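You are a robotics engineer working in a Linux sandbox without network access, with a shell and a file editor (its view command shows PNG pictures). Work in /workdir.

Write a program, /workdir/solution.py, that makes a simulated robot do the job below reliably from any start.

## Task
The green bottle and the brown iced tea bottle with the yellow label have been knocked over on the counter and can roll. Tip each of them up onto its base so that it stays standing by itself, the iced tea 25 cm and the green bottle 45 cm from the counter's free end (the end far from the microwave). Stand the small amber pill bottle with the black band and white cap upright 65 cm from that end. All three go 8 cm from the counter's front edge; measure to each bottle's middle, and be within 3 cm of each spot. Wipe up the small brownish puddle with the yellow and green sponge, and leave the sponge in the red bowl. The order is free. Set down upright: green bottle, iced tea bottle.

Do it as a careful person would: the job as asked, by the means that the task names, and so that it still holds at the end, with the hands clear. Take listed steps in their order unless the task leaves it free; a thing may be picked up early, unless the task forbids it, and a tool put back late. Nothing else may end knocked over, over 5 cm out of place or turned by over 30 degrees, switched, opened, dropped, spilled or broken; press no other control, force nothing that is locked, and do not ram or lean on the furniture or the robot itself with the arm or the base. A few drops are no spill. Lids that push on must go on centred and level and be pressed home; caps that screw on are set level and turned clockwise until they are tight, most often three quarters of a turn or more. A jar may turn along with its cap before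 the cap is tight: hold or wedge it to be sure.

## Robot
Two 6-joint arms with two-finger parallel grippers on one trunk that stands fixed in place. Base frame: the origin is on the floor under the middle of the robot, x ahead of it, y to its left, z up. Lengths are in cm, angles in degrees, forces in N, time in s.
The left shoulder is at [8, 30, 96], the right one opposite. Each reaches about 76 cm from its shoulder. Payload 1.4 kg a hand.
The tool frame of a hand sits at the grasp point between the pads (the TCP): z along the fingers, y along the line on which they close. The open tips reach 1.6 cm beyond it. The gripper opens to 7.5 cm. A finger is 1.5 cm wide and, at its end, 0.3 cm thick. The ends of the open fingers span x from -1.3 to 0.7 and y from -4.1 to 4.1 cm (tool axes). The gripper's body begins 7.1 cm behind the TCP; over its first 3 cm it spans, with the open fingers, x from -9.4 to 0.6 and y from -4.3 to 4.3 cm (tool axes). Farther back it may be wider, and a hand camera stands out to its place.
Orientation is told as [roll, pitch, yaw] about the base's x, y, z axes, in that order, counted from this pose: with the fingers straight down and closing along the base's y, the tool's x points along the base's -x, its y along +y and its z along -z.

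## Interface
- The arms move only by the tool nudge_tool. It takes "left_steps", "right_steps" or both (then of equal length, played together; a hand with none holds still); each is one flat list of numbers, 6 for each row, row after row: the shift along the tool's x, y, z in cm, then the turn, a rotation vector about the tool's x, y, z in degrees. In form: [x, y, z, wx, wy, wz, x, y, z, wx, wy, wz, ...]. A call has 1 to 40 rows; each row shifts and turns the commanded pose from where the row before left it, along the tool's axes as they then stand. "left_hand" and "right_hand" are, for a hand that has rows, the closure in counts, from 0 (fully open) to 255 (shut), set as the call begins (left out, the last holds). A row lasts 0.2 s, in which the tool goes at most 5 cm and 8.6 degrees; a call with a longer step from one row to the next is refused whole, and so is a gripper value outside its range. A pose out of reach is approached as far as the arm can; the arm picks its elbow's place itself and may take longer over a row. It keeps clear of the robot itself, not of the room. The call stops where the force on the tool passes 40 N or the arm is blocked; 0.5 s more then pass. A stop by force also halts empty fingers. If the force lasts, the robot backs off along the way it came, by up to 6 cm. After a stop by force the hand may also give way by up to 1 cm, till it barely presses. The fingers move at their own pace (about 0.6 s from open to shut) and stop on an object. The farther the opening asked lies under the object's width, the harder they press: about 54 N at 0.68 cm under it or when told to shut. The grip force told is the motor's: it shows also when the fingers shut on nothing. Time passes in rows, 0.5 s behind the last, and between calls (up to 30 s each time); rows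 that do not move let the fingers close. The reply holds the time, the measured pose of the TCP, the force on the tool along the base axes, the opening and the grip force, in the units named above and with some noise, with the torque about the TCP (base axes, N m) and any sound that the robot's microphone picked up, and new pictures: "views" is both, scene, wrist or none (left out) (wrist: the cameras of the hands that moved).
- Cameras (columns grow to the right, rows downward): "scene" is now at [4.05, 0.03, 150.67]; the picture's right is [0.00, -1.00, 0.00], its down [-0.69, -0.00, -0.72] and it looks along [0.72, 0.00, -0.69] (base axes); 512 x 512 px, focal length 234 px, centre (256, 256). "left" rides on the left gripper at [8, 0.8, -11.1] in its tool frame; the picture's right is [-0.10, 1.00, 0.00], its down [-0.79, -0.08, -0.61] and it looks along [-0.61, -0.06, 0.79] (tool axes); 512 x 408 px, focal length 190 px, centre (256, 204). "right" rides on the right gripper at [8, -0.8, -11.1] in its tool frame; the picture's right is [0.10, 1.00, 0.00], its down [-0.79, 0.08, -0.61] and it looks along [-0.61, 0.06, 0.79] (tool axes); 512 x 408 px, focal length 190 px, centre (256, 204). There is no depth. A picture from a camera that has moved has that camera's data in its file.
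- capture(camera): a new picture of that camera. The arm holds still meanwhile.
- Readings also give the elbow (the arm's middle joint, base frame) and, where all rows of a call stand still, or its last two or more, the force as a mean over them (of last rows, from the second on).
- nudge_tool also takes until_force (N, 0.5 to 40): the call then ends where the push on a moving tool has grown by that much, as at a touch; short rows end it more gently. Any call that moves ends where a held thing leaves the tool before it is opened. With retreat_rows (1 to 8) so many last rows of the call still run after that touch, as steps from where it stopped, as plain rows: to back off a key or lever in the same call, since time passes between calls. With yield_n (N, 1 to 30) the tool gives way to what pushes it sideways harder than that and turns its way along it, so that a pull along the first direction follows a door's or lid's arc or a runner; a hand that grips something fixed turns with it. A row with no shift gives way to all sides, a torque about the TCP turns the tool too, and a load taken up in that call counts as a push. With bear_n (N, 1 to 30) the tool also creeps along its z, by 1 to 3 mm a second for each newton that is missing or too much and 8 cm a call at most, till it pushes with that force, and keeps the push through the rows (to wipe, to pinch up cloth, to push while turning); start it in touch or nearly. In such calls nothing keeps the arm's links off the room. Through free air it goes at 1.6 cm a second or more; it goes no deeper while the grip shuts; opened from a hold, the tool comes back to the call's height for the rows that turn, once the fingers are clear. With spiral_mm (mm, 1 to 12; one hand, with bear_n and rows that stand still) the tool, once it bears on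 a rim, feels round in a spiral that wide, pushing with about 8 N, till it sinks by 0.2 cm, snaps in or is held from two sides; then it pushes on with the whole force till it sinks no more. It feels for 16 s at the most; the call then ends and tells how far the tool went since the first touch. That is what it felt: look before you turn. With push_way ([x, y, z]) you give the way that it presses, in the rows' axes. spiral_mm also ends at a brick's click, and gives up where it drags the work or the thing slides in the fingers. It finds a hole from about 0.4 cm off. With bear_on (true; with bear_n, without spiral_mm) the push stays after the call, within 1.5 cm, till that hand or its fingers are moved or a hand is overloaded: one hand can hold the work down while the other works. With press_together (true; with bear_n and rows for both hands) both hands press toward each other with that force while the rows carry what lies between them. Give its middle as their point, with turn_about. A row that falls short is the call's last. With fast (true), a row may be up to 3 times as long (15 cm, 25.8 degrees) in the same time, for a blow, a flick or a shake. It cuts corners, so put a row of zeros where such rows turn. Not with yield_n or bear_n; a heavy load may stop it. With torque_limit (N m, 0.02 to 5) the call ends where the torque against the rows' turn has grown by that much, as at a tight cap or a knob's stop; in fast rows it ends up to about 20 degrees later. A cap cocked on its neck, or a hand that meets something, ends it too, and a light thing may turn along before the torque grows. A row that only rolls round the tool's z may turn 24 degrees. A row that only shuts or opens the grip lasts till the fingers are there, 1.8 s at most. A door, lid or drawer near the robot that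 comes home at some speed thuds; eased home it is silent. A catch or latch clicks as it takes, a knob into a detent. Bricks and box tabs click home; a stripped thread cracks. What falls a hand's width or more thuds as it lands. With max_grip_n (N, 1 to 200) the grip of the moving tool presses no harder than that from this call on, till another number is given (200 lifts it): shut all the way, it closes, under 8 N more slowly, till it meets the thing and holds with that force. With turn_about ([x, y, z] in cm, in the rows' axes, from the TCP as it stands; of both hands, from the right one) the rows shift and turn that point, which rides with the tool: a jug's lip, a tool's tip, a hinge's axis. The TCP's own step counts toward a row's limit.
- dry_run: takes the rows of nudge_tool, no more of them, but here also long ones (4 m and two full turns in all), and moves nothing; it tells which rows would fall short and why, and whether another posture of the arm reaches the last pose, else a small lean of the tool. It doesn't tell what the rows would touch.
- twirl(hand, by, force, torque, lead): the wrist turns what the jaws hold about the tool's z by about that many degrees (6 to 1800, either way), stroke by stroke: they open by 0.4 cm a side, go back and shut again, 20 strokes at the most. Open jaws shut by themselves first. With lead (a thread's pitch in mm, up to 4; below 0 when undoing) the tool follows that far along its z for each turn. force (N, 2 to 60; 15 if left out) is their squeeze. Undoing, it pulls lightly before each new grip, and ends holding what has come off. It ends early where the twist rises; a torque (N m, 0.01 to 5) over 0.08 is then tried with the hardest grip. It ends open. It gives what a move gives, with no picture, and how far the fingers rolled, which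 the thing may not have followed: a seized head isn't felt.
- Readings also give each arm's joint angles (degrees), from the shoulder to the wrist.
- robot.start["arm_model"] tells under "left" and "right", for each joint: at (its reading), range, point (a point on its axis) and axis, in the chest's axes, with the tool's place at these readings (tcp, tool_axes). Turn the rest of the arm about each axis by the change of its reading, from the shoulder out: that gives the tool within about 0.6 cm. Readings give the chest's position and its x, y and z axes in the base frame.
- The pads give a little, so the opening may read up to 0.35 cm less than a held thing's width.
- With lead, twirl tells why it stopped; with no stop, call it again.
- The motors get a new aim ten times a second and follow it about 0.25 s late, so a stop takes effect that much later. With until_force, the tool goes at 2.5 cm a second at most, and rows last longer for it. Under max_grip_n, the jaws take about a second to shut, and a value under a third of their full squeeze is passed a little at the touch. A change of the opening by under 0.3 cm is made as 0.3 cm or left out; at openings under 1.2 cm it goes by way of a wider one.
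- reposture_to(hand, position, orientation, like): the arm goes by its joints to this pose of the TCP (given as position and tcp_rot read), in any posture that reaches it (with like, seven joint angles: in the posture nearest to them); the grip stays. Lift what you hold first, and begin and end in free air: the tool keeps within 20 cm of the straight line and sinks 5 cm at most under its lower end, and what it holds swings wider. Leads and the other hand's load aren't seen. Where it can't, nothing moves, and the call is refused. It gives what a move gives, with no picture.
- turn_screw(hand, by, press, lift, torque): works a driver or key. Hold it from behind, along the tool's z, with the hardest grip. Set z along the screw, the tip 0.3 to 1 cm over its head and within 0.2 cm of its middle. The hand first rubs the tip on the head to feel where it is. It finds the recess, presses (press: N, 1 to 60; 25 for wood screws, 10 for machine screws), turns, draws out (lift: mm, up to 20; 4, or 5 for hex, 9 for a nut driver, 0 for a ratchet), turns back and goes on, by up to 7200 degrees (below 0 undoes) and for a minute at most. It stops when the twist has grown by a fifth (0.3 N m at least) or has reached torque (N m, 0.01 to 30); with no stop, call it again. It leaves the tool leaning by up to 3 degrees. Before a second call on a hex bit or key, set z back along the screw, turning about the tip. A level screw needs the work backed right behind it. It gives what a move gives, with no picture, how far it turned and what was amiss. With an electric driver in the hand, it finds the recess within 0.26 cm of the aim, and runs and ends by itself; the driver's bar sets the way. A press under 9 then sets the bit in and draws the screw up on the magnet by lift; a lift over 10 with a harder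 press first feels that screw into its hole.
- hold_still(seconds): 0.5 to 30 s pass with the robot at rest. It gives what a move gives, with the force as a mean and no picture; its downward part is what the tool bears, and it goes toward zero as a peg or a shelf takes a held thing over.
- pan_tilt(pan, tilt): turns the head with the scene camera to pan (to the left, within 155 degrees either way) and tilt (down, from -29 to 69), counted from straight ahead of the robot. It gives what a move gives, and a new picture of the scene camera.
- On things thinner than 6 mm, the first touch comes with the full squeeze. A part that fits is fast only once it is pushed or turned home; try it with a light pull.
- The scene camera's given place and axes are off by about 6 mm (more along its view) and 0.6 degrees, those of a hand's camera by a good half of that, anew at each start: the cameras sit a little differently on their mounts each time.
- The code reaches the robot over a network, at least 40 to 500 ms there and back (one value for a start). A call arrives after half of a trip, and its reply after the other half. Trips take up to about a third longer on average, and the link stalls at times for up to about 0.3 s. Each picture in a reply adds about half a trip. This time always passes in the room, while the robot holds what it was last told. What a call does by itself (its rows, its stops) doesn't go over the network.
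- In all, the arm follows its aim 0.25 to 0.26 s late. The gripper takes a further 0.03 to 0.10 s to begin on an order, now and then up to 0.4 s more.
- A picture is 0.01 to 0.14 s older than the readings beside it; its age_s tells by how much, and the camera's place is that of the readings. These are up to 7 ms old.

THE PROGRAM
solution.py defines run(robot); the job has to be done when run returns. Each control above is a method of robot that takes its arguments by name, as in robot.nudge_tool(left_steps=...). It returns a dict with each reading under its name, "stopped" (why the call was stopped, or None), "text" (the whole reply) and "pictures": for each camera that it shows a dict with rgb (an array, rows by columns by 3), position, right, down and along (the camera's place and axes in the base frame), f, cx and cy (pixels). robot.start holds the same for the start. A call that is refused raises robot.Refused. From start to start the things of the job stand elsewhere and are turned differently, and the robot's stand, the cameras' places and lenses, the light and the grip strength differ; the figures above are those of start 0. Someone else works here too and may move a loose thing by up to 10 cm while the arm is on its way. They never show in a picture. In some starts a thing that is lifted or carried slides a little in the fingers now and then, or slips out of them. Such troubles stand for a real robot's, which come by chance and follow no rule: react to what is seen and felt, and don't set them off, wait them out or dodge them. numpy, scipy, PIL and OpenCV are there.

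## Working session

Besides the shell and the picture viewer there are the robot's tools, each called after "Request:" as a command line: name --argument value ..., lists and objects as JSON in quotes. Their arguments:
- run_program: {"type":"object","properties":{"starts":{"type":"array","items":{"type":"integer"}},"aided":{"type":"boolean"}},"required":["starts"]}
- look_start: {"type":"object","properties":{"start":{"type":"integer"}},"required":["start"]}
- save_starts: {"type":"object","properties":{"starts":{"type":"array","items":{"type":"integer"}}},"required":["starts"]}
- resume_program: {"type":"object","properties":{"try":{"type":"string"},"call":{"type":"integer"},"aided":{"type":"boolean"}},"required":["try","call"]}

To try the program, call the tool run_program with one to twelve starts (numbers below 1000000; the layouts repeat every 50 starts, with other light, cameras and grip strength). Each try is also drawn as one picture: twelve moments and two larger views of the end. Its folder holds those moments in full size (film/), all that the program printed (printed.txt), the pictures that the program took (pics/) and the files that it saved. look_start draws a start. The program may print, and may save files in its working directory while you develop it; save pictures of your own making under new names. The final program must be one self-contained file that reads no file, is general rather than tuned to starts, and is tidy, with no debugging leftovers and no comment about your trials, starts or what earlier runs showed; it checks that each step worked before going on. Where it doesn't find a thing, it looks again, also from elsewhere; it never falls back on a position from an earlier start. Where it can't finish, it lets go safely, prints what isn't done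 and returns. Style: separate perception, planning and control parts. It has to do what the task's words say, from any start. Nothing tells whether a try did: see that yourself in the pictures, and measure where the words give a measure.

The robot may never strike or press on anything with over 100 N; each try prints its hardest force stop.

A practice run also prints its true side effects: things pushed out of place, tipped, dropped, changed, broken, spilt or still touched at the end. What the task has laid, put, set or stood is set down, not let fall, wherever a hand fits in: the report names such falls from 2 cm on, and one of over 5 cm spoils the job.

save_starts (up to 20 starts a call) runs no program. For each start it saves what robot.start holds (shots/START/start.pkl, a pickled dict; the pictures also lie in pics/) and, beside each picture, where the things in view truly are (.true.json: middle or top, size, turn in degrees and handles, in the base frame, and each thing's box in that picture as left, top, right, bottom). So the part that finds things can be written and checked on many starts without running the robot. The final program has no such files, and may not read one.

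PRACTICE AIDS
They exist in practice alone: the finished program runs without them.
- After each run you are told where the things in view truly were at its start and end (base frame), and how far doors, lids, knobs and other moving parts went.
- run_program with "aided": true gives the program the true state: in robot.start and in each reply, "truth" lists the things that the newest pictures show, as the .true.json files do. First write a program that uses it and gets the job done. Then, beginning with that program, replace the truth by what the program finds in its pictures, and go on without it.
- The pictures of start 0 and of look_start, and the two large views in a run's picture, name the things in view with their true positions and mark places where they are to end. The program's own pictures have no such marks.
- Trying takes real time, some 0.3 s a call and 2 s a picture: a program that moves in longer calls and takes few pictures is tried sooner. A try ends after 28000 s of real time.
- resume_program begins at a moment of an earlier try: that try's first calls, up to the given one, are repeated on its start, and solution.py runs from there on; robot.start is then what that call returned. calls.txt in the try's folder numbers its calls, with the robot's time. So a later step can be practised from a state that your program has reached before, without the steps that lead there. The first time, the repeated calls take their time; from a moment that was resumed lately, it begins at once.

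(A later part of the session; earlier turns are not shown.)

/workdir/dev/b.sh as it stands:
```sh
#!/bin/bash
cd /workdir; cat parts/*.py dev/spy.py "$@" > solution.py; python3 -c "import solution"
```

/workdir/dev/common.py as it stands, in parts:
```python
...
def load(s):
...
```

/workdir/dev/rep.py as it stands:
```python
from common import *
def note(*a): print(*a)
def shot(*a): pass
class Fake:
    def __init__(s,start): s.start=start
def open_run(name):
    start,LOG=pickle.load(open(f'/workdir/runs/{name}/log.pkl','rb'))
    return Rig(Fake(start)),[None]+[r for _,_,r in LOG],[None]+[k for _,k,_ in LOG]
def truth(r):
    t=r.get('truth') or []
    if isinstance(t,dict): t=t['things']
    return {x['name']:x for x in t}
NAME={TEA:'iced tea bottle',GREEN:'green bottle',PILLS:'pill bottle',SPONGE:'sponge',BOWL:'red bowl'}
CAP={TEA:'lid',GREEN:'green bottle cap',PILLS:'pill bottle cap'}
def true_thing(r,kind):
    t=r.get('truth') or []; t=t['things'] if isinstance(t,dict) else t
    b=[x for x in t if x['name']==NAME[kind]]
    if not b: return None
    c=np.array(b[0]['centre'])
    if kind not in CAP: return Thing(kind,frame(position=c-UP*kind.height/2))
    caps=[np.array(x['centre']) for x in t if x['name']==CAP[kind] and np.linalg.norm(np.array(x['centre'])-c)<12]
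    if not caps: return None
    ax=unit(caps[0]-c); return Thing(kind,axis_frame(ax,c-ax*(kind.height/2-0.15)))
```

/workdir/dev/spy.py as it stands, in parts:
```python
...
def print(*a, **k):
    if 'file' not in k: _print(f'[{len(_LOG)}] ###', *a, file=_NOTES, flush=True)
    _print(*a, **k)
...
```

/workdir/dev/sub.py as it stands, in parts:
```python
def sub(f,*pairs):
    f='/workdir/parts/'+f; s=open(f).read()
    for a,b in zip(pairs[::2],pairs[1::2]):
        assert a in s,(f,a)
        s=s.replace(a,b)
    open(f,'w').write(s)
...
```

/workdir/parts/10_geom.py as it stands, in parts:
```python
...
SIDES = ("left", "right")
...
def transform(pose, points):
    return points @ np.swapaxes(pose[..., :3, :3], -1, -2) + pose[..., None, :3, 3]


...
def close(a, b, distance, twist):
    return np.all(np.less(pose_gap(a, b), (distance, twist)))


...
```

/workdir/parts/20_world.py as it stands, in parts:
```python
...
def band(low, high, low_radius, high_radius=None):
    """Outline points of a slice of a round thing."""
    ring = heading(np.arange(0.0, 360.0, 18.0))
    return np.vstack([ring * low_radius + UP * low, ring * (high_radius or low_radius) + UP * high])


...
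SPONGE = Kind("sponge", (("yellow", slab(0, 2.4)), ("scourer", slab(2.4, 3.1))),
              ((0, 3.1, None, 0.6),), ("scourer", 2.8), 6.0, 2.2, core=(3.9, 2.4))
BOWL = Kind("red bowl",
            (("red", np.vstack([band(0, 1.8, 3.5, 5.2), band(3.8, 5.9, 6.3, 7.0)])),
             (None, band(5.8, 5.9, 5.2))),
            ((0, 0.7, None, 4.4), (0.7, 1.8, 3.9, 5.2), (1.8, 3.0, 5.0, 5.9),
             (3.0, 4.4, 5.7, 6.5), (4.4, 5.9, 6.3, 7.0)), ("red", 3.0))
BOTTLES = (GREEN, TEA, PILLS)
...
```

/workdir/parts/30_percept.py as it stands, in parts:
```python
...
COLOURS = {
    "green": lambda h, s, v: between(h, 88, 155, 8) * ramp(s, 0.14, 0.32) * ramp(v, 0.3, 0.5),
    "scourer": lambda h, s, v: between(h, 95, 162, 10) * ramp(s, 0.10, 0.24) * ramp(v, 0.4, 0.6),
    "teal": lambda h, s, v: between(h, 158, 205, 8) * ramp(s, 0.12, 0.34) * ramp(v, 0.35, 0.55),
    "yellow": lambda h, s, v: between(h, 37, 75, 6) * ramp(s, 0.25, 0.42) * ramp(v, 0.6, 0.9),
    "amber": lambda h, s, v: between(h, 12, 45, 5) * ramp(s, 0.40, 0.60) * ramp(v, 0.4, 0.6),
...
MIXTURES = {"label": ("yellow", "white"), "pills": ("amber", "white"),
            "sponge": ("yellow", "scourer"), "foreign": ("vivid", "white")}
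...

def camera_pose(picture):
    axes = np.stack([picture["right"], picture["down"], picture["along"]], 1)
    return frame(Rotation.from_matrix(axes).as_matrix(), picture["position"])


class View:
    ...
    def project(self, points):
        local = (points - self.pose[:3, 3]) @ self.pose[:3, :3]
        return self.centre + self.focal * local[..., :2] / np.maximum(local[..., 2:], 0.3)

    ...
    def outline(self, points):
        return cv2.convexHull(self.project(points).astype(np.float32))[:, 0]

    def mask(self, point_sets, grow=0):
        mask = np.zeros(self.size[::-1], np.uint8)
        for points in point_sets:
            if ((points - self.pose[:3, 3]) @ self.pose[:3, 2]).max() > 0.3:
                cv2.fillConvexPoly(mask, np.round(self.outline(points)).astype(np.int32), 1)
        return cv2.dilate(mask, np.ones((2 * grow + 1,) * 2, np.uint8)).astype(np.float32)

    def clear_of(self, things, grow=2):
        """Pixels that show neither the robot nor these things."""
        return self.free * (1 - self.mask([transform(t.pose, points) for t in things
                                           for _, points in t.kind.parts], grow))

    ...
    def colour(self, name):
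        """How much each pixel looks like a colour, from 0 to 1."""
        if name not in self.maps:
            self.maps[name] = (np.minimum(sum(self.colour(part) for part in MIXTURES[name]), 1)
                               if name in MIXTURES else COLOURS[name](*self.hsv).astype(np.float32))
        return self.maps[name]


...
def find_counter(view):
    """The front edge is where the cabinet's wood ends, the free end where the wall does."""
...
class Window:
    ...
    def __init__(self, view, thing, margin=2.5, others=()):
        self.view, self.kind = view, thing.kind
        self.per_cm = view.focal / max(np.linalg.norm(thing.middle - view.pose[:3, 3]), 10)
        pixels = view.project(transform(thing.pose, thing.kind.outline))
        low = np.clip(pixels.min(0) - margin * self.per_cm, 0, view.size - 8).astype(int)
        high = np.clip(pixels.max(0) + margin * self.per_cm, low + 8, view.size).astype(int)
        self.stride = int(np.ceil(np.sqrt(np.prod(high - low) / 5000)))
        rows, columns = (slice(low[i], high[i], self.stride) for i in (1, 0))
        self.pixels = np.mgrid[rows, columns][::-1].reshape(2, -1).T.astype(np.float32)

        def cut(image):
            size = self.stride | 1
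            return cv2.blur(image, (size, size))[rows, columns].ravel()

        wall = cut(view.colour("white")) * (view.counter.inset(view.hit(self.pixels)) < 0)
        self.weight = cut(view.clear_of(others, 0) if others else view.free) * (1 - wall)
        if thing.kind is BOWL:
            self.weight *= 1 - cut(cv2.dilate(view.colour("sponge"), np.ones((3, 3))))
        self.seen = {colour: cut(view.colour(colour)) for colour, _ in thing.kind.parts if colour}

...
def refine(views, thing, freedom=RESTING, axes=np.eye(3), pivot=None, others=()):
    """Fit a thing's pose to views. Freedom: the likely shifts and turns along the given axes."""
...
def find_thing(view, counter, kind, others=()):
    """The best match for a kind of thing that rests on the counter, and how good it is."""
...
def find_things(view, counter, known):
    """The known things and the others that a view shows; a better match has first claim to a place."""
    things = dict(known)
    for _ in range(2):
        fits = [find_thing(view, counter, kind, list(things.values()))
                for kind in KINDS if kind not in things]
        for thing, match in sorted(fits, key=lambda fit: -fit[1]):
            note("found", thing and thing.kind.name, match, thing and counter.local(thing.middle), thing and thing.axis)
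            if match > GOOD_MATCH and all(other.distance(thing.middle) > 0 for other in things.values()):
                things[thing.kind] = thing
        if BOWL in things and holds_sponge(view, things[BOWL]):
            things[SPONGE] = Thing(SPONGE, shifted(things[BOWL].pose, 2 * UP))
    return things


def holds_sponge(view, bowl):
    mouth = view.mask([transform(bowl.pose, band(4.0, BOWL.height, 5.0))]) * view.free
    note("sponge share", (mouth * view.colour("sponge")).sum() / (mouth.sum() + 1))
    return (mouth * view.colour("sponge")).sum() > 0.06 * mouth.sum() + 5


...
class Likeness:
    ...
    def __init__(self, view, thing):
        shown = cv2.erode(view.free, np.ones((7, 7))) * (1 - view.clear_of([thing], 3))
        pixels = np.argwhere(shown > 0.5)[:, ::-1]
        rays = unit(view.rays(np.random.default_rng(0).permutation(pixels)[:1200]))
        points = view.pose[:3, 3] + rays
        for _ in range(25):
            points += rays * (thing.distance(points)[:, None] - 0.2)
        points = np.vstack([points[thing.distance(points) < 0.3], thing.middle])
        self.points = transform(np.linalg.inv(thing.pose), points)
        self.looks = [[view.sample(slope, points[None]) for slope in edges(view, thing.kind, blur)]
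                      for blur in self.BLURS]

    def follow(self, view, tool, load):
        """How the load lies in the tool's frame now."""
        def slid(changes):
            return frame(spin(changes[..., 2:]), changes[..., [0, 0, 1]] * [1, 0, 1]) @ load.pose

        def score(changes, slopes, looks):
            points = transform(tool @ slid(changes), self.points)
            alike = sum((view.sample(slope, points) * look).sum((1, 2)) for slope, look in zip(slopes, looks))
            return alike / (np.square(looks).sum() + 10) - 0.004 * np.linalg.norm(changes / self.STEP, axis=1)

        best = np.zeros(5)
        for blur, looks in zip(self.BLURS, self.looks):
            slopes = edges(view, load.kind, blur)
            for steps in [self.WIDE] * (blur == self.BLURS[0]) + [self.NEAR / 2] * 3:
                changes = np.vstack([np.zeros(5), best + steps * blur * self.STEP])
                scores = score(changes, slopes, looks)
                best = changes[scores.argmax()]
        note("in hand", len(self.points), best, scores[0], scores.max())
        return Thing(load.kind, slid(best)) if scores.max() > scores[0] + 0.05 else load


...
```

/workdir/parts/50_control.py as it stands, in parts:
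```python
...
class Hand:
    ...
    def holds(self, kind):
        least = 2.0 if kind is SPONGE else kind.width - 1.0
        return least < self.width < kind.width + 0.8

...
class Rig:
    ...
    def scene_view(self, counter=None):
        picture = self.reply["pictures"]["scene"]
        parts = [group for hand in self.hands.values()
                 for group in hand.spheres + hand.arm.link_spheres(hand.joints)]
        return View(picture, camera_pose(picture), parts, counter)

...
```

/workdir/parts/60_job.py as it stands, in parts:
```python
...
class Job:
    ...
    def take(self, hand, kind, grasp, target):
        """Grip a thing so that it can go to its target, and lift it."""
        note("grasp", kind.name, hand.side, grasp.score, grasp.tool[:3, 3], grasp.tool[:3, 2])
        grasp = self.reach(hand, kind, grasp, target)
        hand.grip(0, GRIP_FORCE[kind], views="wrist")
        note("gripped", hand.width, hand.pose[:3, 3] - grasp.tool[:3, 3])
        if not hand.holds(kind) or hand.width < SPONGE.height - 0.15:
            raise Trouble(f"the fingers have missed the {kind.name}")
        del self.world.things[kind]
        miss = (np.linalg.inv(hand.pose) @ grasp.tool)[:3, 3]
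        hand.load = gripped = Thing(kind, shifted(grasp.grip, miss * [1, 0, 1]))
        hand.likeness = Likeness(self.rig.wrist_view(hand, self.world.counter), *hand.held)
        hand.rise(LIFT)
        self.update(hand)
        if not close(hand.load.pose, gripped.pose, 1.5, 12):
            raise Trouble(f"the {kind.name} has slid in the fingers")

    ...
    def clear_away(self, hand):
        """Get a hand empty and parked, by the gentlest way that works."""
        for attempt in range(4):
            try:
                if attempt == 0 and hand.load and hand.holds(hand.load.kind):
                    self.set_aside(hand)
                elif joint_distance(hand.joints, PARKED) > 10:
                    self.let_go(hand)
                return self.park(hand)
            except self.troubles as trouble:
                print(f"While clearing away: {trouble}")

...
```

```bash
cd /workdir; cat dev/t_track.py; cat dev/common.py; cat dev/t_scene.py
```

```text
import sys; sys.path.insert(0,'/workdir/dev')
from rep import *
import common; common.note=lambda *a: print("    ",*[("%.2f"%x if isinstance(x,(float,np.floating)) else x) for x in a])
# no-slip test on old logs: the first look after the lift is the reference
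for name in sys.argv[1:]:
    rig,R,K=open_run(name); cal=open_run(name.replace('010','011'))
    for side,i in (('left',2),('right',4)): rig.hands[side].mount=find_mount(cal[1][i]['pictures'][side],rig.hands[side].mount)
    for i,k in enumerate(K):
        if not k or not any(k.get(s+'_hand')==255 for s in SIDES): continue
        s='left' if 'left_hand' in k else 'right'; h=rig.hands[s]; h.grey=np.float32([100,95,90])
        kind={45:TEA,40:GREEN,30:PILLS}.get(k['max_grip_n'])
        if not kind: continue
        n=i+1; L=None
        while n<len(K) and s+'_hand' not in K[n]:
            if K[n].get('views')=='both':
                rig.reply=R[n]; v=rig.wrist_view(h,None)
                if L is None:
                    t=true_thing(R[n],kind)
                    if t:
                        t=t.moved(np.linalg.inv(h.pose)); a=unit(t.axis*[1,0,1]); load=Thing(kind,axis_frame(a,t.middle*[1,0,1]-a*kind.height/2))
                        L=Likeness(v,load.moved(h.pose)); print(name,kind.name,n)
                else: load=L.follow(v,h.pose,load)
            n+=1
def note(*a): pass
def shot(*a): pass
import pickle,json,sys,glob,os,time
for f in sorted(glob.glob('/workdir/parts/*.py')):
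    exec(compile(open(f).read(),f,'exec'))
np.set_printoptions(precision=2,suppress=True,linewidth=200)
ARMS={s:Arm(s) for s in SIDES}
def load(s):
    d=pickle.load(open(f'/workdir/shots/{s}/start.pkl','rb')); t={}
    for c in ['left','right','scene']:
        t.update({x['name']:x for x in json.load(open(f'/workdir/shots/{s}/pics/000_{c}.true.json'))['things']})
    o=np.array(t['counter top']['top'][:2])+[-35.5,-67]
    cs=np.array(t['sponge']['corners']); e=max([cs[1]-cs[0],cs[2]-cs[1]],key=lambda v:np.hypot(*v[:2]))
    T={TEA:lying(TEA,np.array(t['iced tea bottle']['centre'][:2])+[-.15,0],183),GREEN:lying(GREEN,np.array(t['green bottle']['centre'][:2])+[-.2,0],181.5),
       PILLS:standing(PILLS,t['pill bottle']['centre']),BOWL:standing(BOWL,t['red bowl']['centre']),SPONGE:standing(SPONGE,t['sponge']['centre'],np.degrees(np.arctan2(e[1],e[0])))}
    return d,T,Counter(frame(position=[*o,COUNTER_TOP]))
ALL=sorted(int(s) for s in os.listdir('/workdir/shots'))
def true_world(s):
    d,T,C=load(s)
    def cyl(x,y,r,h): return standing(Kind('x',((None,band(0,h,r)),),((0,h,None,r),)),C.point(x,y))
    g=grid((-6,6),(-6,6),3,0.).reshape(-1,3); g=g[(g[:,0]/4)**2+(g[:,1]/5.5)**2<1]
    return World(None,C,T,[cyl(44,45,4,12),cyl(45,25,4,12),cyl(35,130,6,25)],g+C.point(24.5,90))
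def robot_parts(r,sides=SIDES,links=True):
    parts=[]
    for s in sides:
        T=frame(turn('xyz',r[s+'_tcp_rot'])@FINGERS_DOWN,r[s+'_position'])
        g=ARMS[s].hand_spheres(r[s+'_grip_width'])
        parts+=[placed(T,x) for x in (g if links else g[:-1])]
        if links: parts+=ARMS[s].link_spheres(np.delete(r[s+'_joint angles'],2))
    return parts
def draw(view,things,k=1,gain=90):
    im=np.clip(view.rgb*gain,0,255); im[...,2]+=40*(1-view.free); im=np.clip(im,0,255).astype('u1')
    im=cv2.resize(im,None,fx=k,fy=k,interpolation=cv2.INTER_CUBIC)
    for t in things:
        for c,p in t.kind.parts:
            o=(view.outline(transform(t.pose,p))+.5)*k-.5
            cv2.polylines(im,[(np.clip(o,-3000,3000)*16).astype('i4')],True,(255,0,255),1,cv2.LINE_AA,4)
    return im
def desc(T):
    z=T[:3,2]; return 'az%4.0f th%3.0f'%(bearing(z),np.degrees(np.arccos(-z[2])))
from common import *
for s in ALL[int(sys.argv[1])::int(sys.argv[2])]:
    d,T,C=load(s); p=d['pictures']['scene']; t0=time.time()
    v=View(p,camera_pose(p),robot_parts(d)); c=find_counter(v)
    if c is None: print(s,'no counter'); c=C
    v=View(p,camera_pose(p),robot_parts(d),c)
    out='%4d'%s; F=find_things(v,c,{})
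    for k in KINDS:
        vis=(v.mask([transform(T[k].pose,k.outline)])*v.free).sum()/(v.mask([transform(T[k].pose,k.outline)]).sum()+1)
        if k not in F: out+=' | none (vis %.1f)      '%vis; continue
        t=F[k]; m=Window(v,t).match(t.pose)
        e=c.local(t.middle)-C.local(T[k].middle); a=angle_between(t.axis,T[k].axis) if k is not SPONGE else 90-abs(90-angle_between(t.pose[:3,0],T[k].pose[:3,0]))
        out+=' |%s %.2f %4.1f %4.1f %3.0f%s'%(k.name[0],m,e[0],e[1],a,'!!(%.1f)'%vis if a>12 or np.hypot(*e[:2])>3.5 else '')
    print(out,'%.1fs'%(time.time()-t0),flush=True)
```

```bash
cd /workdir; export OMP_NUM_THREADS=1; cat > dev/t_bowl.py <<'EOF'
import sys; sys.path.insert(0,'/workdir/dev')
from rep import *
import common
ims=[]
for name in sys.argv[1:]:
    rig,R,K=open_run(name)
    n=max(i for i in range(1,len(R)) if 'scene' in R[i].get('pictures',{}) and 'pan' in K[i])
    rig.reply=R[n]; v=rig.scene_view(); c=find_counter(v); v=rig.scene_view(c)
    b=true_thing(R[n],BOWL); px=v.project(b.middle).astype(int)
    crop=np.s_[px[1]-24:px[1]+24,px[0]-24:px[0]+24]
    im=np.clip(v.rgb*90,0,255).astype('u1')[crop]
    m=np.dstack([v.colour('red'),v.colour('sponge'),0*v.free])[crop]
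    ims.append(cv2.resize(np.vstack([im,(m*255).astype('u1')]),None,fx=4,fy=4,interpolation=cv2.INTER_NEAREST))
    t,m=find_thing(v,c,BOWL); s,ms=find_thing(v,c,SPONGE)
    print(name,n,'bowl %.2f'%m,t and t.middle-b.middle,'sponge %.2f'%ms, 'refined from truth',refine([v],b)[1])
while len(ims)%6: ims.append(ims[0]*0)
cv2.imwrite('view/a.png',np.vstack([np.hstack(ims[i:i+6]) for i in range(0,len(ims),6)])[...,::-1])
EOF
python3 dev/t_bowl.py $(ls runs | grep ^012_)
```

```text
012_start10 221 bowl 0.12 [ 2.7   3.   -0.05] sponge 0.54 refined from truth [np.float64(0.48205167055130005)]
012_start13 156 bowl 0.64 [-1.45 -1.31 -0.05] sponge 0.45 refined from truth [np.float64(0.6261244416236877)]
012_start21 140 bowl 0.67 [-1.13 -0.67 -0.05] sponge 0.50 refined from truth [np.float64(0.665076494216919)]
012_start32 136 bowl 0.67 [-1.65 -0.5  -0.05] sponge 0.34 refined from truth [np.float64(0.6722103953361511)]
012_start34 163 bowl 0.71 [-0.65  0.44 -0.05] sponge 0.43 refined from truth [np.float64(0.7036193609237671)]
012_start37 135 bowl 0.72 [ 0.2   1.03 -0.05] sponge 0.42 refined from truth [np.float64(0.7131958603858948)]
012_start39 159 bowl 0.73 [-0.12  0.54 -0.05] sponge 0.50 refined from truth [np.float64(0.7167549133300781)]
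012_start4 148 bowl 0.72 [-0.42  0.02 -0.05] sponge 0.36 refined from truth [np.float64(0.7168152332305908)]
012_start41 180 bowl 0.65 [ 0.49 -0.36 -0.05] sponge 0.49 refined from truth [np.float64(0.6385740041732788)]
012_start42 137 bowl 0.65 [-2.44 -0.33 -0.05] sponge 0.36 refined from truth [np.float64(0.643611490726471)]
012_start49 150 bowl 0.69 [-0.35  0.17 -0.05] sponge 0.37 refined from truth [np.float64(0.6815435886383057)]
012_start5 132 bowl 0.77 [ 0.32  0.38 -0.05] sponge 0.37 refined from truth [np.float64(0.7704704403877258)]
```

View /workdir/view/a.png

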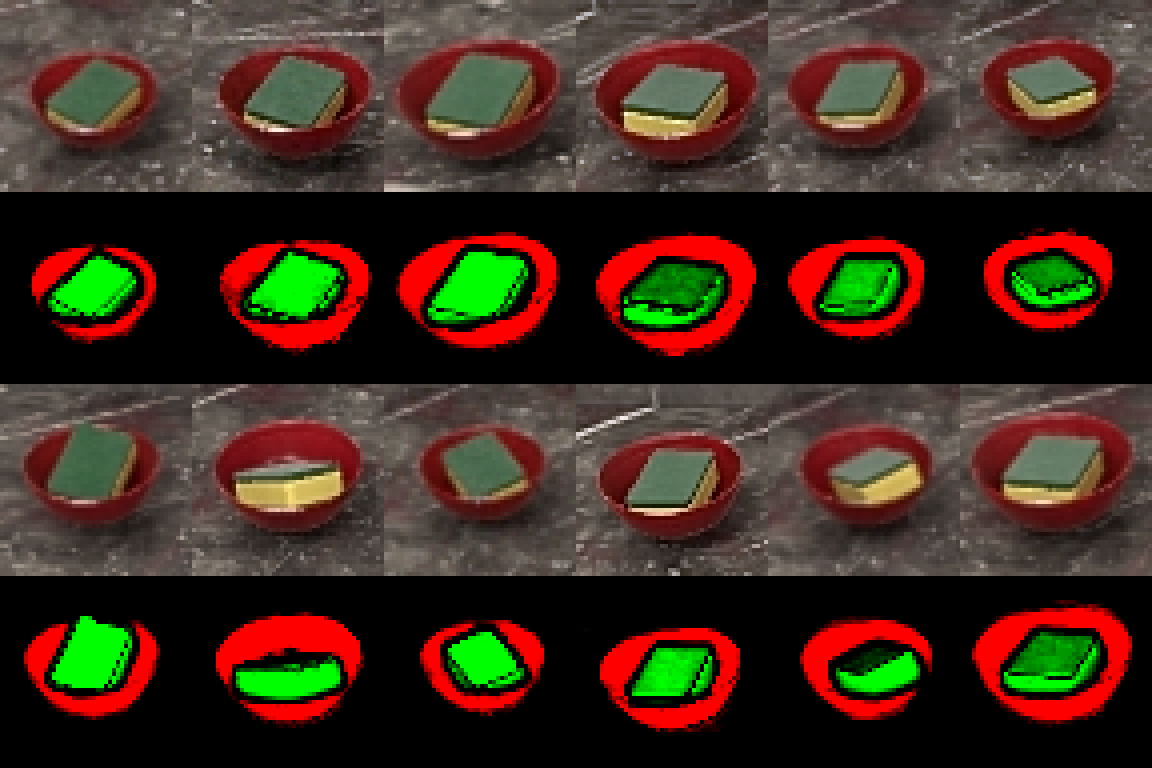

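```bash
cd /workdir; export OMP_NUM_THREADS=1; cp -r parts old/parts_ctx5; cat dev/sub.py; python3 - <<'EOF'
import sys; sys.path.insert(0,'dev')
from sub import *
sub('parts/20_world.py','''            (("red", np.vstack([band(0, 1.8, 3.5, 5.2), band(3.8, 5.9, 6.3, 7.0)])),
             (None, band(5.8, 5.9, 5.2))),''','''            (("bowl", np.vstack([band(0, 1.8, 3.5, 5.2), band(3.8, 5.9, 6.3, 7.0)])),),''',
'(4.4, 5.9, 6.3, 7.0)), ("red", 3.0))','(4.4, 5.9, 6.3, 7.0)), ("bowl", 3.0))')
sub('parts/30_percept.py','''        if name not in self.maps:
            self.maps[name] = (np.minimum(sum(self.colour(part) for part in MIXTURES[name]), 1)
                               if name in MIXTURES else COLOURS[name](*self.hsv).astype(np.float32))
        return self.maps[name]
''','''        if name in self.maps:
            return self.maps[name]
        if name in COLOURS:
            image = COLOURS[name](*self.hsv).astype(np.float32)
        elif name in MIXTURES:
            image = np.minimum(sum(self.colour(part) for part in MIXTURES[name]), 1)
        else:
            image = filled(self.colour("red"), self.colour("sponge"))
        return self.maps.setdefault(name, image)
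''','''def camera_pose(picture):''','''def filled(vessel, contents):
    """A vessel's colour map, with that of its contents added inside its outline."""
    patch = np.ones((5, 5))
    inside = cv2.morphologyEx(np.uint8(vessel > 0.5), cv2.MORPH_CLOSE, patch)
    for contour in cv2.findContours(inside, cv2.RETR_EXTERNAL, cv2.CHAIN_APPROX_SIMPLE)[0]:
        cv2.fillConvexPoly(inside, cv2.convexHull(contour), 1)
    return np.maximum(vessel, inside * cv2.dilate(contents, patch))


def camera_pose(picture):''','''            self.weight *= 1 - cut(cv2.dilate(view.colour("sponge"), np.ones((3, 3))))
''','''            self.weight *= 1 - cut(view.colour("sponge") * (1 - view.colour("bowl")))
''')
EOF
sed -i "s/v.colour('red'),v.colour('sponge')/v.colour('bowl'),v.colour('sponge')/; s/; s,ms=find_thing(v,c,SPONGE)/; s,ms=find_thing(v,c,SPONGE); f,mf=find_thing(v,c,BOWL,[t])/; s/'refined from truth',refine(\[v\],b)\[1\]/'false %.2f'%mf/" dev/t_bowl.py; python3 dev/t_bowl.py $(ls runs | grep ^012_)
```

```text
def sub(f,*pairs):
    f='/workdir/parts/'+f; s=open(f).read()
    for a,b in zip(pairs[::2],pairs[1::2]):
        assert a in s,(f,a)
        s=s.replace(a,b)
    open(f,'w').write(s)
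def cut(f,a,b,new):
    f='/workdir/parts/'+f; s=open(f).read(); i=s.index(a); j=s.index(b,i) if b else len(s)
    open(f,'w').write(s[:i]+new+s[j:])Traceback (most recent call last):
  File "<stdin>", line 3, in <module>
  File "/workdir/dev/sub.py", line 2, in sub
    f='/workdir/parts/'+f; s=open(f).read()
                             ~~~~^^^
FileNotFoundError: [Errno 2] No such file or directory: '/workdir/parts/parts/20_world.py'
Traceback (most recent call last):
  File "/workdir/dev/t_bowl.py", line 12, in <module>
    m=np.dstack([v.colour('bowl'),v.colour('sponge'),0*v.free])[crop]
                 ~~~~~~~~^^^^^^^^
  File "/workdir/parts/30_percept.py", line 115, in colour
    if name in MIXTURES else COLOURS[name](*self.hsv).astype(np.float32))
                             ~~~~~~~^^^^^^
KeyError: 'bowl'
```

```bash
cd /workdir; export OMP_NUM_THREADS=1; python3 - <<'EOF'
import sys; sys.path.insert(0,'dev')
from sub import *
sub('20_world.py','''            (("red", np.vstack([band(0, 1.8, 3.5, 5.2), band(3.8, 5.9, 6.3, 7.0)])),
             (None, band(5.8, 5.9, 5.2))),''','''            (("bowl", np.vstack([band(0, 1.8, 3.5, 5.2), band(3.8, 5.9, 6.3, 7.0)])),),''',
'(4.4, 5.9, 6.3, 7.0)), ("red", 3.0))','(4.4, 5.9, 6.3, 7.0)), ("bowl", 3.0))')
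sub('30_percept.py','''        if name not in self.maps:
            self.maps[name] = (np.minimum(sum(self.colour(part) for part in MIXTURES[name]), 1)
                               if name in MIXTURES else COLOURS[name](*self.hsv).astype(np.float32))
        return self.maps[name]
''','''        if name in self.maps:
            return self.maps[name]
        if name in COLOURS:
            image = COLOURS[name](*self.hsv).astype(np.float32)
        elif name in MIXTURES:
            image = np.minimum(sum(self.colour(part) for part in MIXTURES[name]), 1)
        else:
            image = filled(self.colour("red"), self.colour("sponge"))
        return self.maps.setdefault(name, image)
''','''def camera_pose(picture):''','''def filled(vessel, contents):
    """A vessel's colour map, with that of its contents added inside its outline."""
    patch = np.ones((5, 5))
    inside = cv2.morphologyEx(np.uint8(vessel > 0.5), cv2.MORPH_CLOSE, patch)
    for contour in cv2.findContours(inside, cv2.RETR_EXTERNAL, cv2.CHAIN_APPROX_SIMPLE)[0]:
        cv2.fillConvexPoly(inside, cv2.convexHull(contour), 1)
    return np.maximum(vessel, inside * cv2.dilate(contents, patch))


def camera_pose(picture):''','''            self.weight *= 1 - cut(cv2.dilate(view.colour("sponge"), np.ones((3, 3))))
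''','''            self.weight *= 1 - cut(view.colour("sponge") * (1 - view.colour("bowl")))
''')
EOF
python3 dev/t_bowl.py $(ls runs | grep ^012_)
```

```text
012_start10 221 bowl 0.81 [-1.8   0.25 -0.05] sponge 0.54 false 0.00
012_start13 156 bowl 0.84 [-1.14 -1.09 -0.05] sponge 0.45 false 0.11
012_start21 140 bowl 0.87 [-0.95 -0.54 -0.05] sponge 0.50 false 0.00
012_start32 136 bowl 0.80 [-1.63 -0.5  -0.05] sponge 0.34 false 0.00
012_start34 163 bowl 0.85 [-0.59  0.5  -0.05] sponge 0.43 false 0.00
012_start37 135 bowl 0.84 [ 0.36  1.03 -0.05] sponge 0.42 false 0.00
012_start39 159 bowl 0.89 [-0.25  0.55 -0.05] sponge 0.50 false 0.00
012_start4 148 bowl 0.83 [-0.39  0.01 -0.05] sponge 0.36 false 0.00
012_start41 180 bowl 0.87 [ 0.51 -0.32 -0.05] sponge 0.49 false 0.00
012_start42 137 bowl 0.83 [-2.19 -0.28 -0.05] sponge 0.36 false 0.00
012_start49 150 bowl 0.83 [-0.25  0.12 -0.05] sponge 0.37 false 0.00
012_start5 132 bowl 0.85 [ 0.41  0.42 -0.05] sponge 0.37 false 0.00
```

```bash
cd /workdir; export OMP_NUM_THREADS=1; python3 - <<'EOF'
import sys; sys.path.insert(0,'dev')
from sub import *
sub('30_percept.py','''        if BOWL in things and holds_sponge(view, things[BOWL]):''','''        if BOWL in things and holds_sponge(view, things[BOWL], [things[k] for k in BOTTLES if k in things]):''',
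'''def holds_sponge(view, bowl):
    mouth = view.mask([transform(bowl.pose, band(4.0, BOWL.height, 5.0))]) * view.free
''','''def holds_sponge(view, bowl, bottles):
    mouth = view.mask([transform(bowl.pose, band(4.0, BOWL.height, 5.0))]) * view.clear_of(bottles)
''','''                      for blur in self.BLURS]

''','''                      for blur in self.BLURS]
        self.recognised = True

''','''        note("in hand", len(self.points), best, scores[0], scores.max())
''','''        note("in hand", len(self.points), best, scores[0], scores.max())
        self.recognised = scores.max() > 0.35
''')
sub('60_job.py','''        if not close(hand.load.pose, gripped.pose, 1.5, 12):''','''        if not hand.likeness.recognised or not close(hand.load.pose, gripped.pose, 1.5, 12):''',
'''                if attempt == 0 and hand.load and hand.holds(hand.load.kind):''','''                if attempt == 0 and hand.load and hand.holds(hand.load.kind) and hand.likeness.recognised:''')
EOF
cat > dev/jumps.py <<'EOF'
import sys; sys.path.insert(0,'/workdir/dev')
from rep import *
for name in sys.argv[1:]:
    try: rig,R,K=open_run(name)
    except Exception as e: continue
    last={}; closed={'left':False,'right':False}
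    out=[]
    for i in range(1,len(R)):
        for s in SIDES:
            if s+'_hand' in K[i]: closed[s]=K[i][s+'_hand']==255
        t=R[i].get('truth') or []; t=t['things'] if isinstance(t,dict) else t
        for x in t:
            if 'centre' not in x or [y['name'] for y in t].count(x['name'])>1: continue
            c=np.array(x['centre']); n=x['name']
            near=min(np.linalg.norm(np.array(R[i][s+'_position'])-c) if closed[s] else 99 for s in SIDES)
            if n in last and near>12 and last[n][2]>12 and np.linalg.norm(c-last[n][0])>1.5 and 'cap' not in n and n!='lid': out.append('%s [%d-%d] %s'%(n,last[n][1],i,np.round(c-last[n][0],1)))
            last[n]=(c,i,near)
    if out: print(name,'; '.join(out)[:400])
EOF
python3 dev/jumps.py $(ls runs | grep '^0\(0[5-9]\|1\)')
```

```text
010_start10 sponge [89-90] [-2.1  1.9  0. ]; sponge [109-110] [-2.3  7.7  0.9]; red bowl [109-110] [-1.1  6.5  0. ]
010_start3 iced tea bottle [52-53] [-1.3  1.   0. ]
010_start34 sponge [74-75] [-0.9 -0.8  1.4]
010_start37 sponge [135-136] [-2.4 -0.7  3.3]; sponge [136-137] [ -8.5 -12.8  -6.7]; red bowl [136-137] [-1.1 -2.4  0. ]
010_start5 sponge [128-129] [ 1.3 -0.9  1.1]
012_start4 sponge [143-144] [-1.7  0.5  0.5]
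```

```bash
cd /workdir; export OMP_NUM_THREADS=1; (python3 dev/t_scene.py 0 4 > /tmp/a.txt &  python3 dev/t_scene.py 1 4 > /tmp/b.txt; wait); cat /tmp/a.txt /tmp/b.txt | cut -c1-160
```

```text
   0 |g 0.89  0.2  0.8   0 |i 0.84 -0.1  0.5   1 |p 0.83  0.6  1.0   0 | none (vis 0.0)       |r 0.86  0.5  0.8   0 3.7s
   4 |g 0.89 -0.2  0.6   0 |i 0.75 -0.2  0.3   1 |p 0.80  0.2  0.5   0 |s 0.87  0.1  0.4   0 |r 0.86 -0.2  0.4   0 4.9s
   8 |g 0.88 -0.3 -0.6   1 |i 0.80 -0.2 -0.6   1 |p 0.79  0.1 -0.7   0 | none (vis 0.2)       |r 0.83 -0.5 -1.0   0 3.8s
  12 |g 0.86 -0.1 -0.1   1 |i 0.77 -0.2 -0.2   2 |p 0.79  0.3 -0.1   0 | none (vis 0.0)       |r 0.84 -0.2 -0.3   0 4.5s
  16 |g 0.86 -0.0  0.9   0 |i 0.83 -0.1  0.6   0 |p 0.80  0.3  1.1   0 | none (vis 0.0)       |r 0.85  0.1  0.6   0 3.9s
  20 |g 0.88 -0.3  0.1   0 |i 0.78 -0.1  0.0   1 |p 0.79  0.0 -0.1   0 | none (vis 0.0)       |r 0.83 -0.5 -0.3   0 4.0s
  24 |g 0.86 -0.4 -0.5   0 |i 0.77 -0.2 -0.5   1 |p 0.76  0.1 -0.8   0 |s 0.88  0.2 -0.9   0 |r 0.73 -0.2 -1.0   0 5.4s
  28 |g 0.87 -0.1 -0.0   0 |i 0.79 -0.4 -0.0   1 |p 0.78  0.2  0.0   0 |s 0.80  0.1 -0.0   1 |r 0.84  0.3 -0.0   0 4.2s
  32 |g 0.87 -0.5 -1.1   1 |i 0.74 -0.3 -0.9   2 |p 0.80 -0.2 -1.7   0 |s 0.86  0.0 -1.8   0 |r 0.84 -1.2 -1.7   0 4.4s
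  36 |g 0.82 -0.5 -0.4   1 |i 0.78 -0.3 -0.2   0 |p 0.77 -0.3 -0.8   0 | none (vis 0.0)       |r 0.80 -1.3 -1.2   0 3.9s
  40 |g 0.88  0.1  0.8   1 |i 0.79 -0.1  0.6   2 |p 0.78  0.4  0.9   0 |s 0.81  0.3  0.7   1 |r 0.86  0.4  0.7   0 3.9s
  44 |g 0.86 -0.1  0.4   1 |i 0.79 -0.2  0.1   1 |p 0.79  0.5  0.4   0 | none (vis 0.2)       |r 0.71  0.3  0.0   0 5.2s
  48 |g 0.88 -0.2 -0.1   1 |i 0.76 -0.2 -0.2   1 |p 0.79  0.2 -0.2   0 |s 0.87  0.2 -0.1   1 |r 0.83 -0.2 -0.4   0 4.9s
 104 |g 0.89 -0.0  1.7   1 |i 0.77 -0.0  1.2   1 |p 0.81  0.2  1.8   0 |s 0.86  0.1  1.7   0 |r 0.85  0.0  1.6   0 4.8s
   1 |g 0.88 -0.2  0.4   0 |i 0.80 -0.2  0.2   1 |p 0.80  0.2  0.2   0 | none (vis 0.0)       |r 0.83 -0.2 -0.1   0 3.6s
   5 |g 0.89  0.2  0.8   0 |i 0.81 -0.0  0.4   0 |p 0.83  0.6  1.1   0 | none (vis 0.2)       |r 0.88  0.5  0.8   0 4.9s
   9 |g 0.89  0.3  1.1   0 |i 0.84 -0.0  0.6   1 |p 0.84  0.8  1.6   0 | none (vis 0.0)       |r 0.86  0.9  1.3   0 4.0s
  13 |g 0.87 -0.4 -0.2   0 |i 0.80 -0.2  0.0   0 |p 0.76 -0.3 -0.7   0 | none (vis 0.1)       |r 0.81 -0.9 -1.0   0 4.8s
  17 |g 0.86 -0.6 -0.7   1 |i 0.74 -0.5 -0.5   1 |p 0.76 -0.3 -1.4   0 |s 0.89  0.0 -1.4   1 |r 0.81 -1.2 -1.5   0 4.5s
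  21 |g 0.87 -0.3 -0.5   0 |i 0.77 -0.3 -0.4   1 |p 0.73 -0.0 -0.7   0 | none (vis 0.1)       |r 0.77 -0.3 -0.7   0 4.5s
  25 |g 0.89 -0.0  0.6   0 |i 0.82 -0.2  0.4   1 |p 0.79  0.4  0.7   0 | none (vis 0.0)       |r 0.83  0.2  0.5   0 3.7s
  29 |g 0.86  0.0  0.5   0 |i 0.82 -0.2  0.4   1 |p 0.80  0.6  0.9   0 | none (vis 0.0)       |r 0.84  0.3  0.4   0 4.5s
  33 |g 0.88 -0.3 -0.5   0 |i 0.78 -0.2 -0.4   1 |p 0.83 -0.1 -0.8   0 | none (vis 0.1)       |r 0.84 -0.8 -0.9   0 4.2s
  37 |g 0.88  0.1  0.1   1 |i 0.78 -0.2 -0.2   1 |p 0.81  0.7  0.3   0 |s 0.82  0.2  0.3   0 |r 0.86  0.5  0.2   0 4.3s
  41 |g 0.88 -0.1  0.2   1 |i 0.77 -0.2 -0.1   2 |p 0.75  0.4  0.1   0 |s 0.87  0.2  0.2   1 |r 0.83  0.1  0.1   0 4.3s
  45 |g 0.87 -0.2 -0.3   0 |i 0.77 -0.2 -0.4   1 |p 0.77  0.3 -0.5   0 |s 0.86  0.2 -0.6   0 |r 0.60  0.3 -0.6   0 3.9s
  49 |g 0.88 -0.1  0.4   1 |i 0.77 -0.2  0.1   2 |p 0.76  0.4  0.4   0 |s 0.84  0.2  0.3   1 |r 0.87 -0.1  0.2   0 4.8s
 113 |g 0.90  0.4  1.1   1 |i 0.83 -0.1  0.7   0 |p 0.84  1.0  2.1   0 | none (vis 0.1)       |r 0.87  1.5  1.9   0 4.8s
```

```bash
cd /workdir; export OMP_NUM_THREADS=1; sed -i 's/for i in range(1,len(R)):/R[0]=rig.robot.start; K[0]={}\n    for i in range(0,len(R)):/' dev/jumps.py; python3 dev/jumps.py $(ls runs); ls runs | wc -l; cat runs/012_start10/printed.txt | tail -5
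```

```text
010_start10 sponge [89-90] [-2.1  1.9  0. ]; sponge [109-110] [-2.3  7.7  0.9]; red bowl [109-110] [-1.1  6.5  0. ]
010_start3 iced tea bottle [52-53] [-1.3  1.   0. ]
010_start34 sponge [74-75] [-0.9 -0.8  1.4]
010_start37 sponge [135-136] [-2.4 -0.7  3.3]; sponge [136-137] [ -8.5 -12.8  -6.7]; red bowl [136-137] [-1.1 -2.4  0. ]
010_start5 sponge [128-129] [ 1.3 -0.9  1.1]
012_start4 sponge [143-144] [-1.7  0.5  0.5]
37
Starting over with the iced tea bottle: the iced tea bottle has slipped from the fingers
Not done: the sponge is not in the bowl
```

```bash
cd /workdir; dev/b.sh
```

```text
(no output)
```

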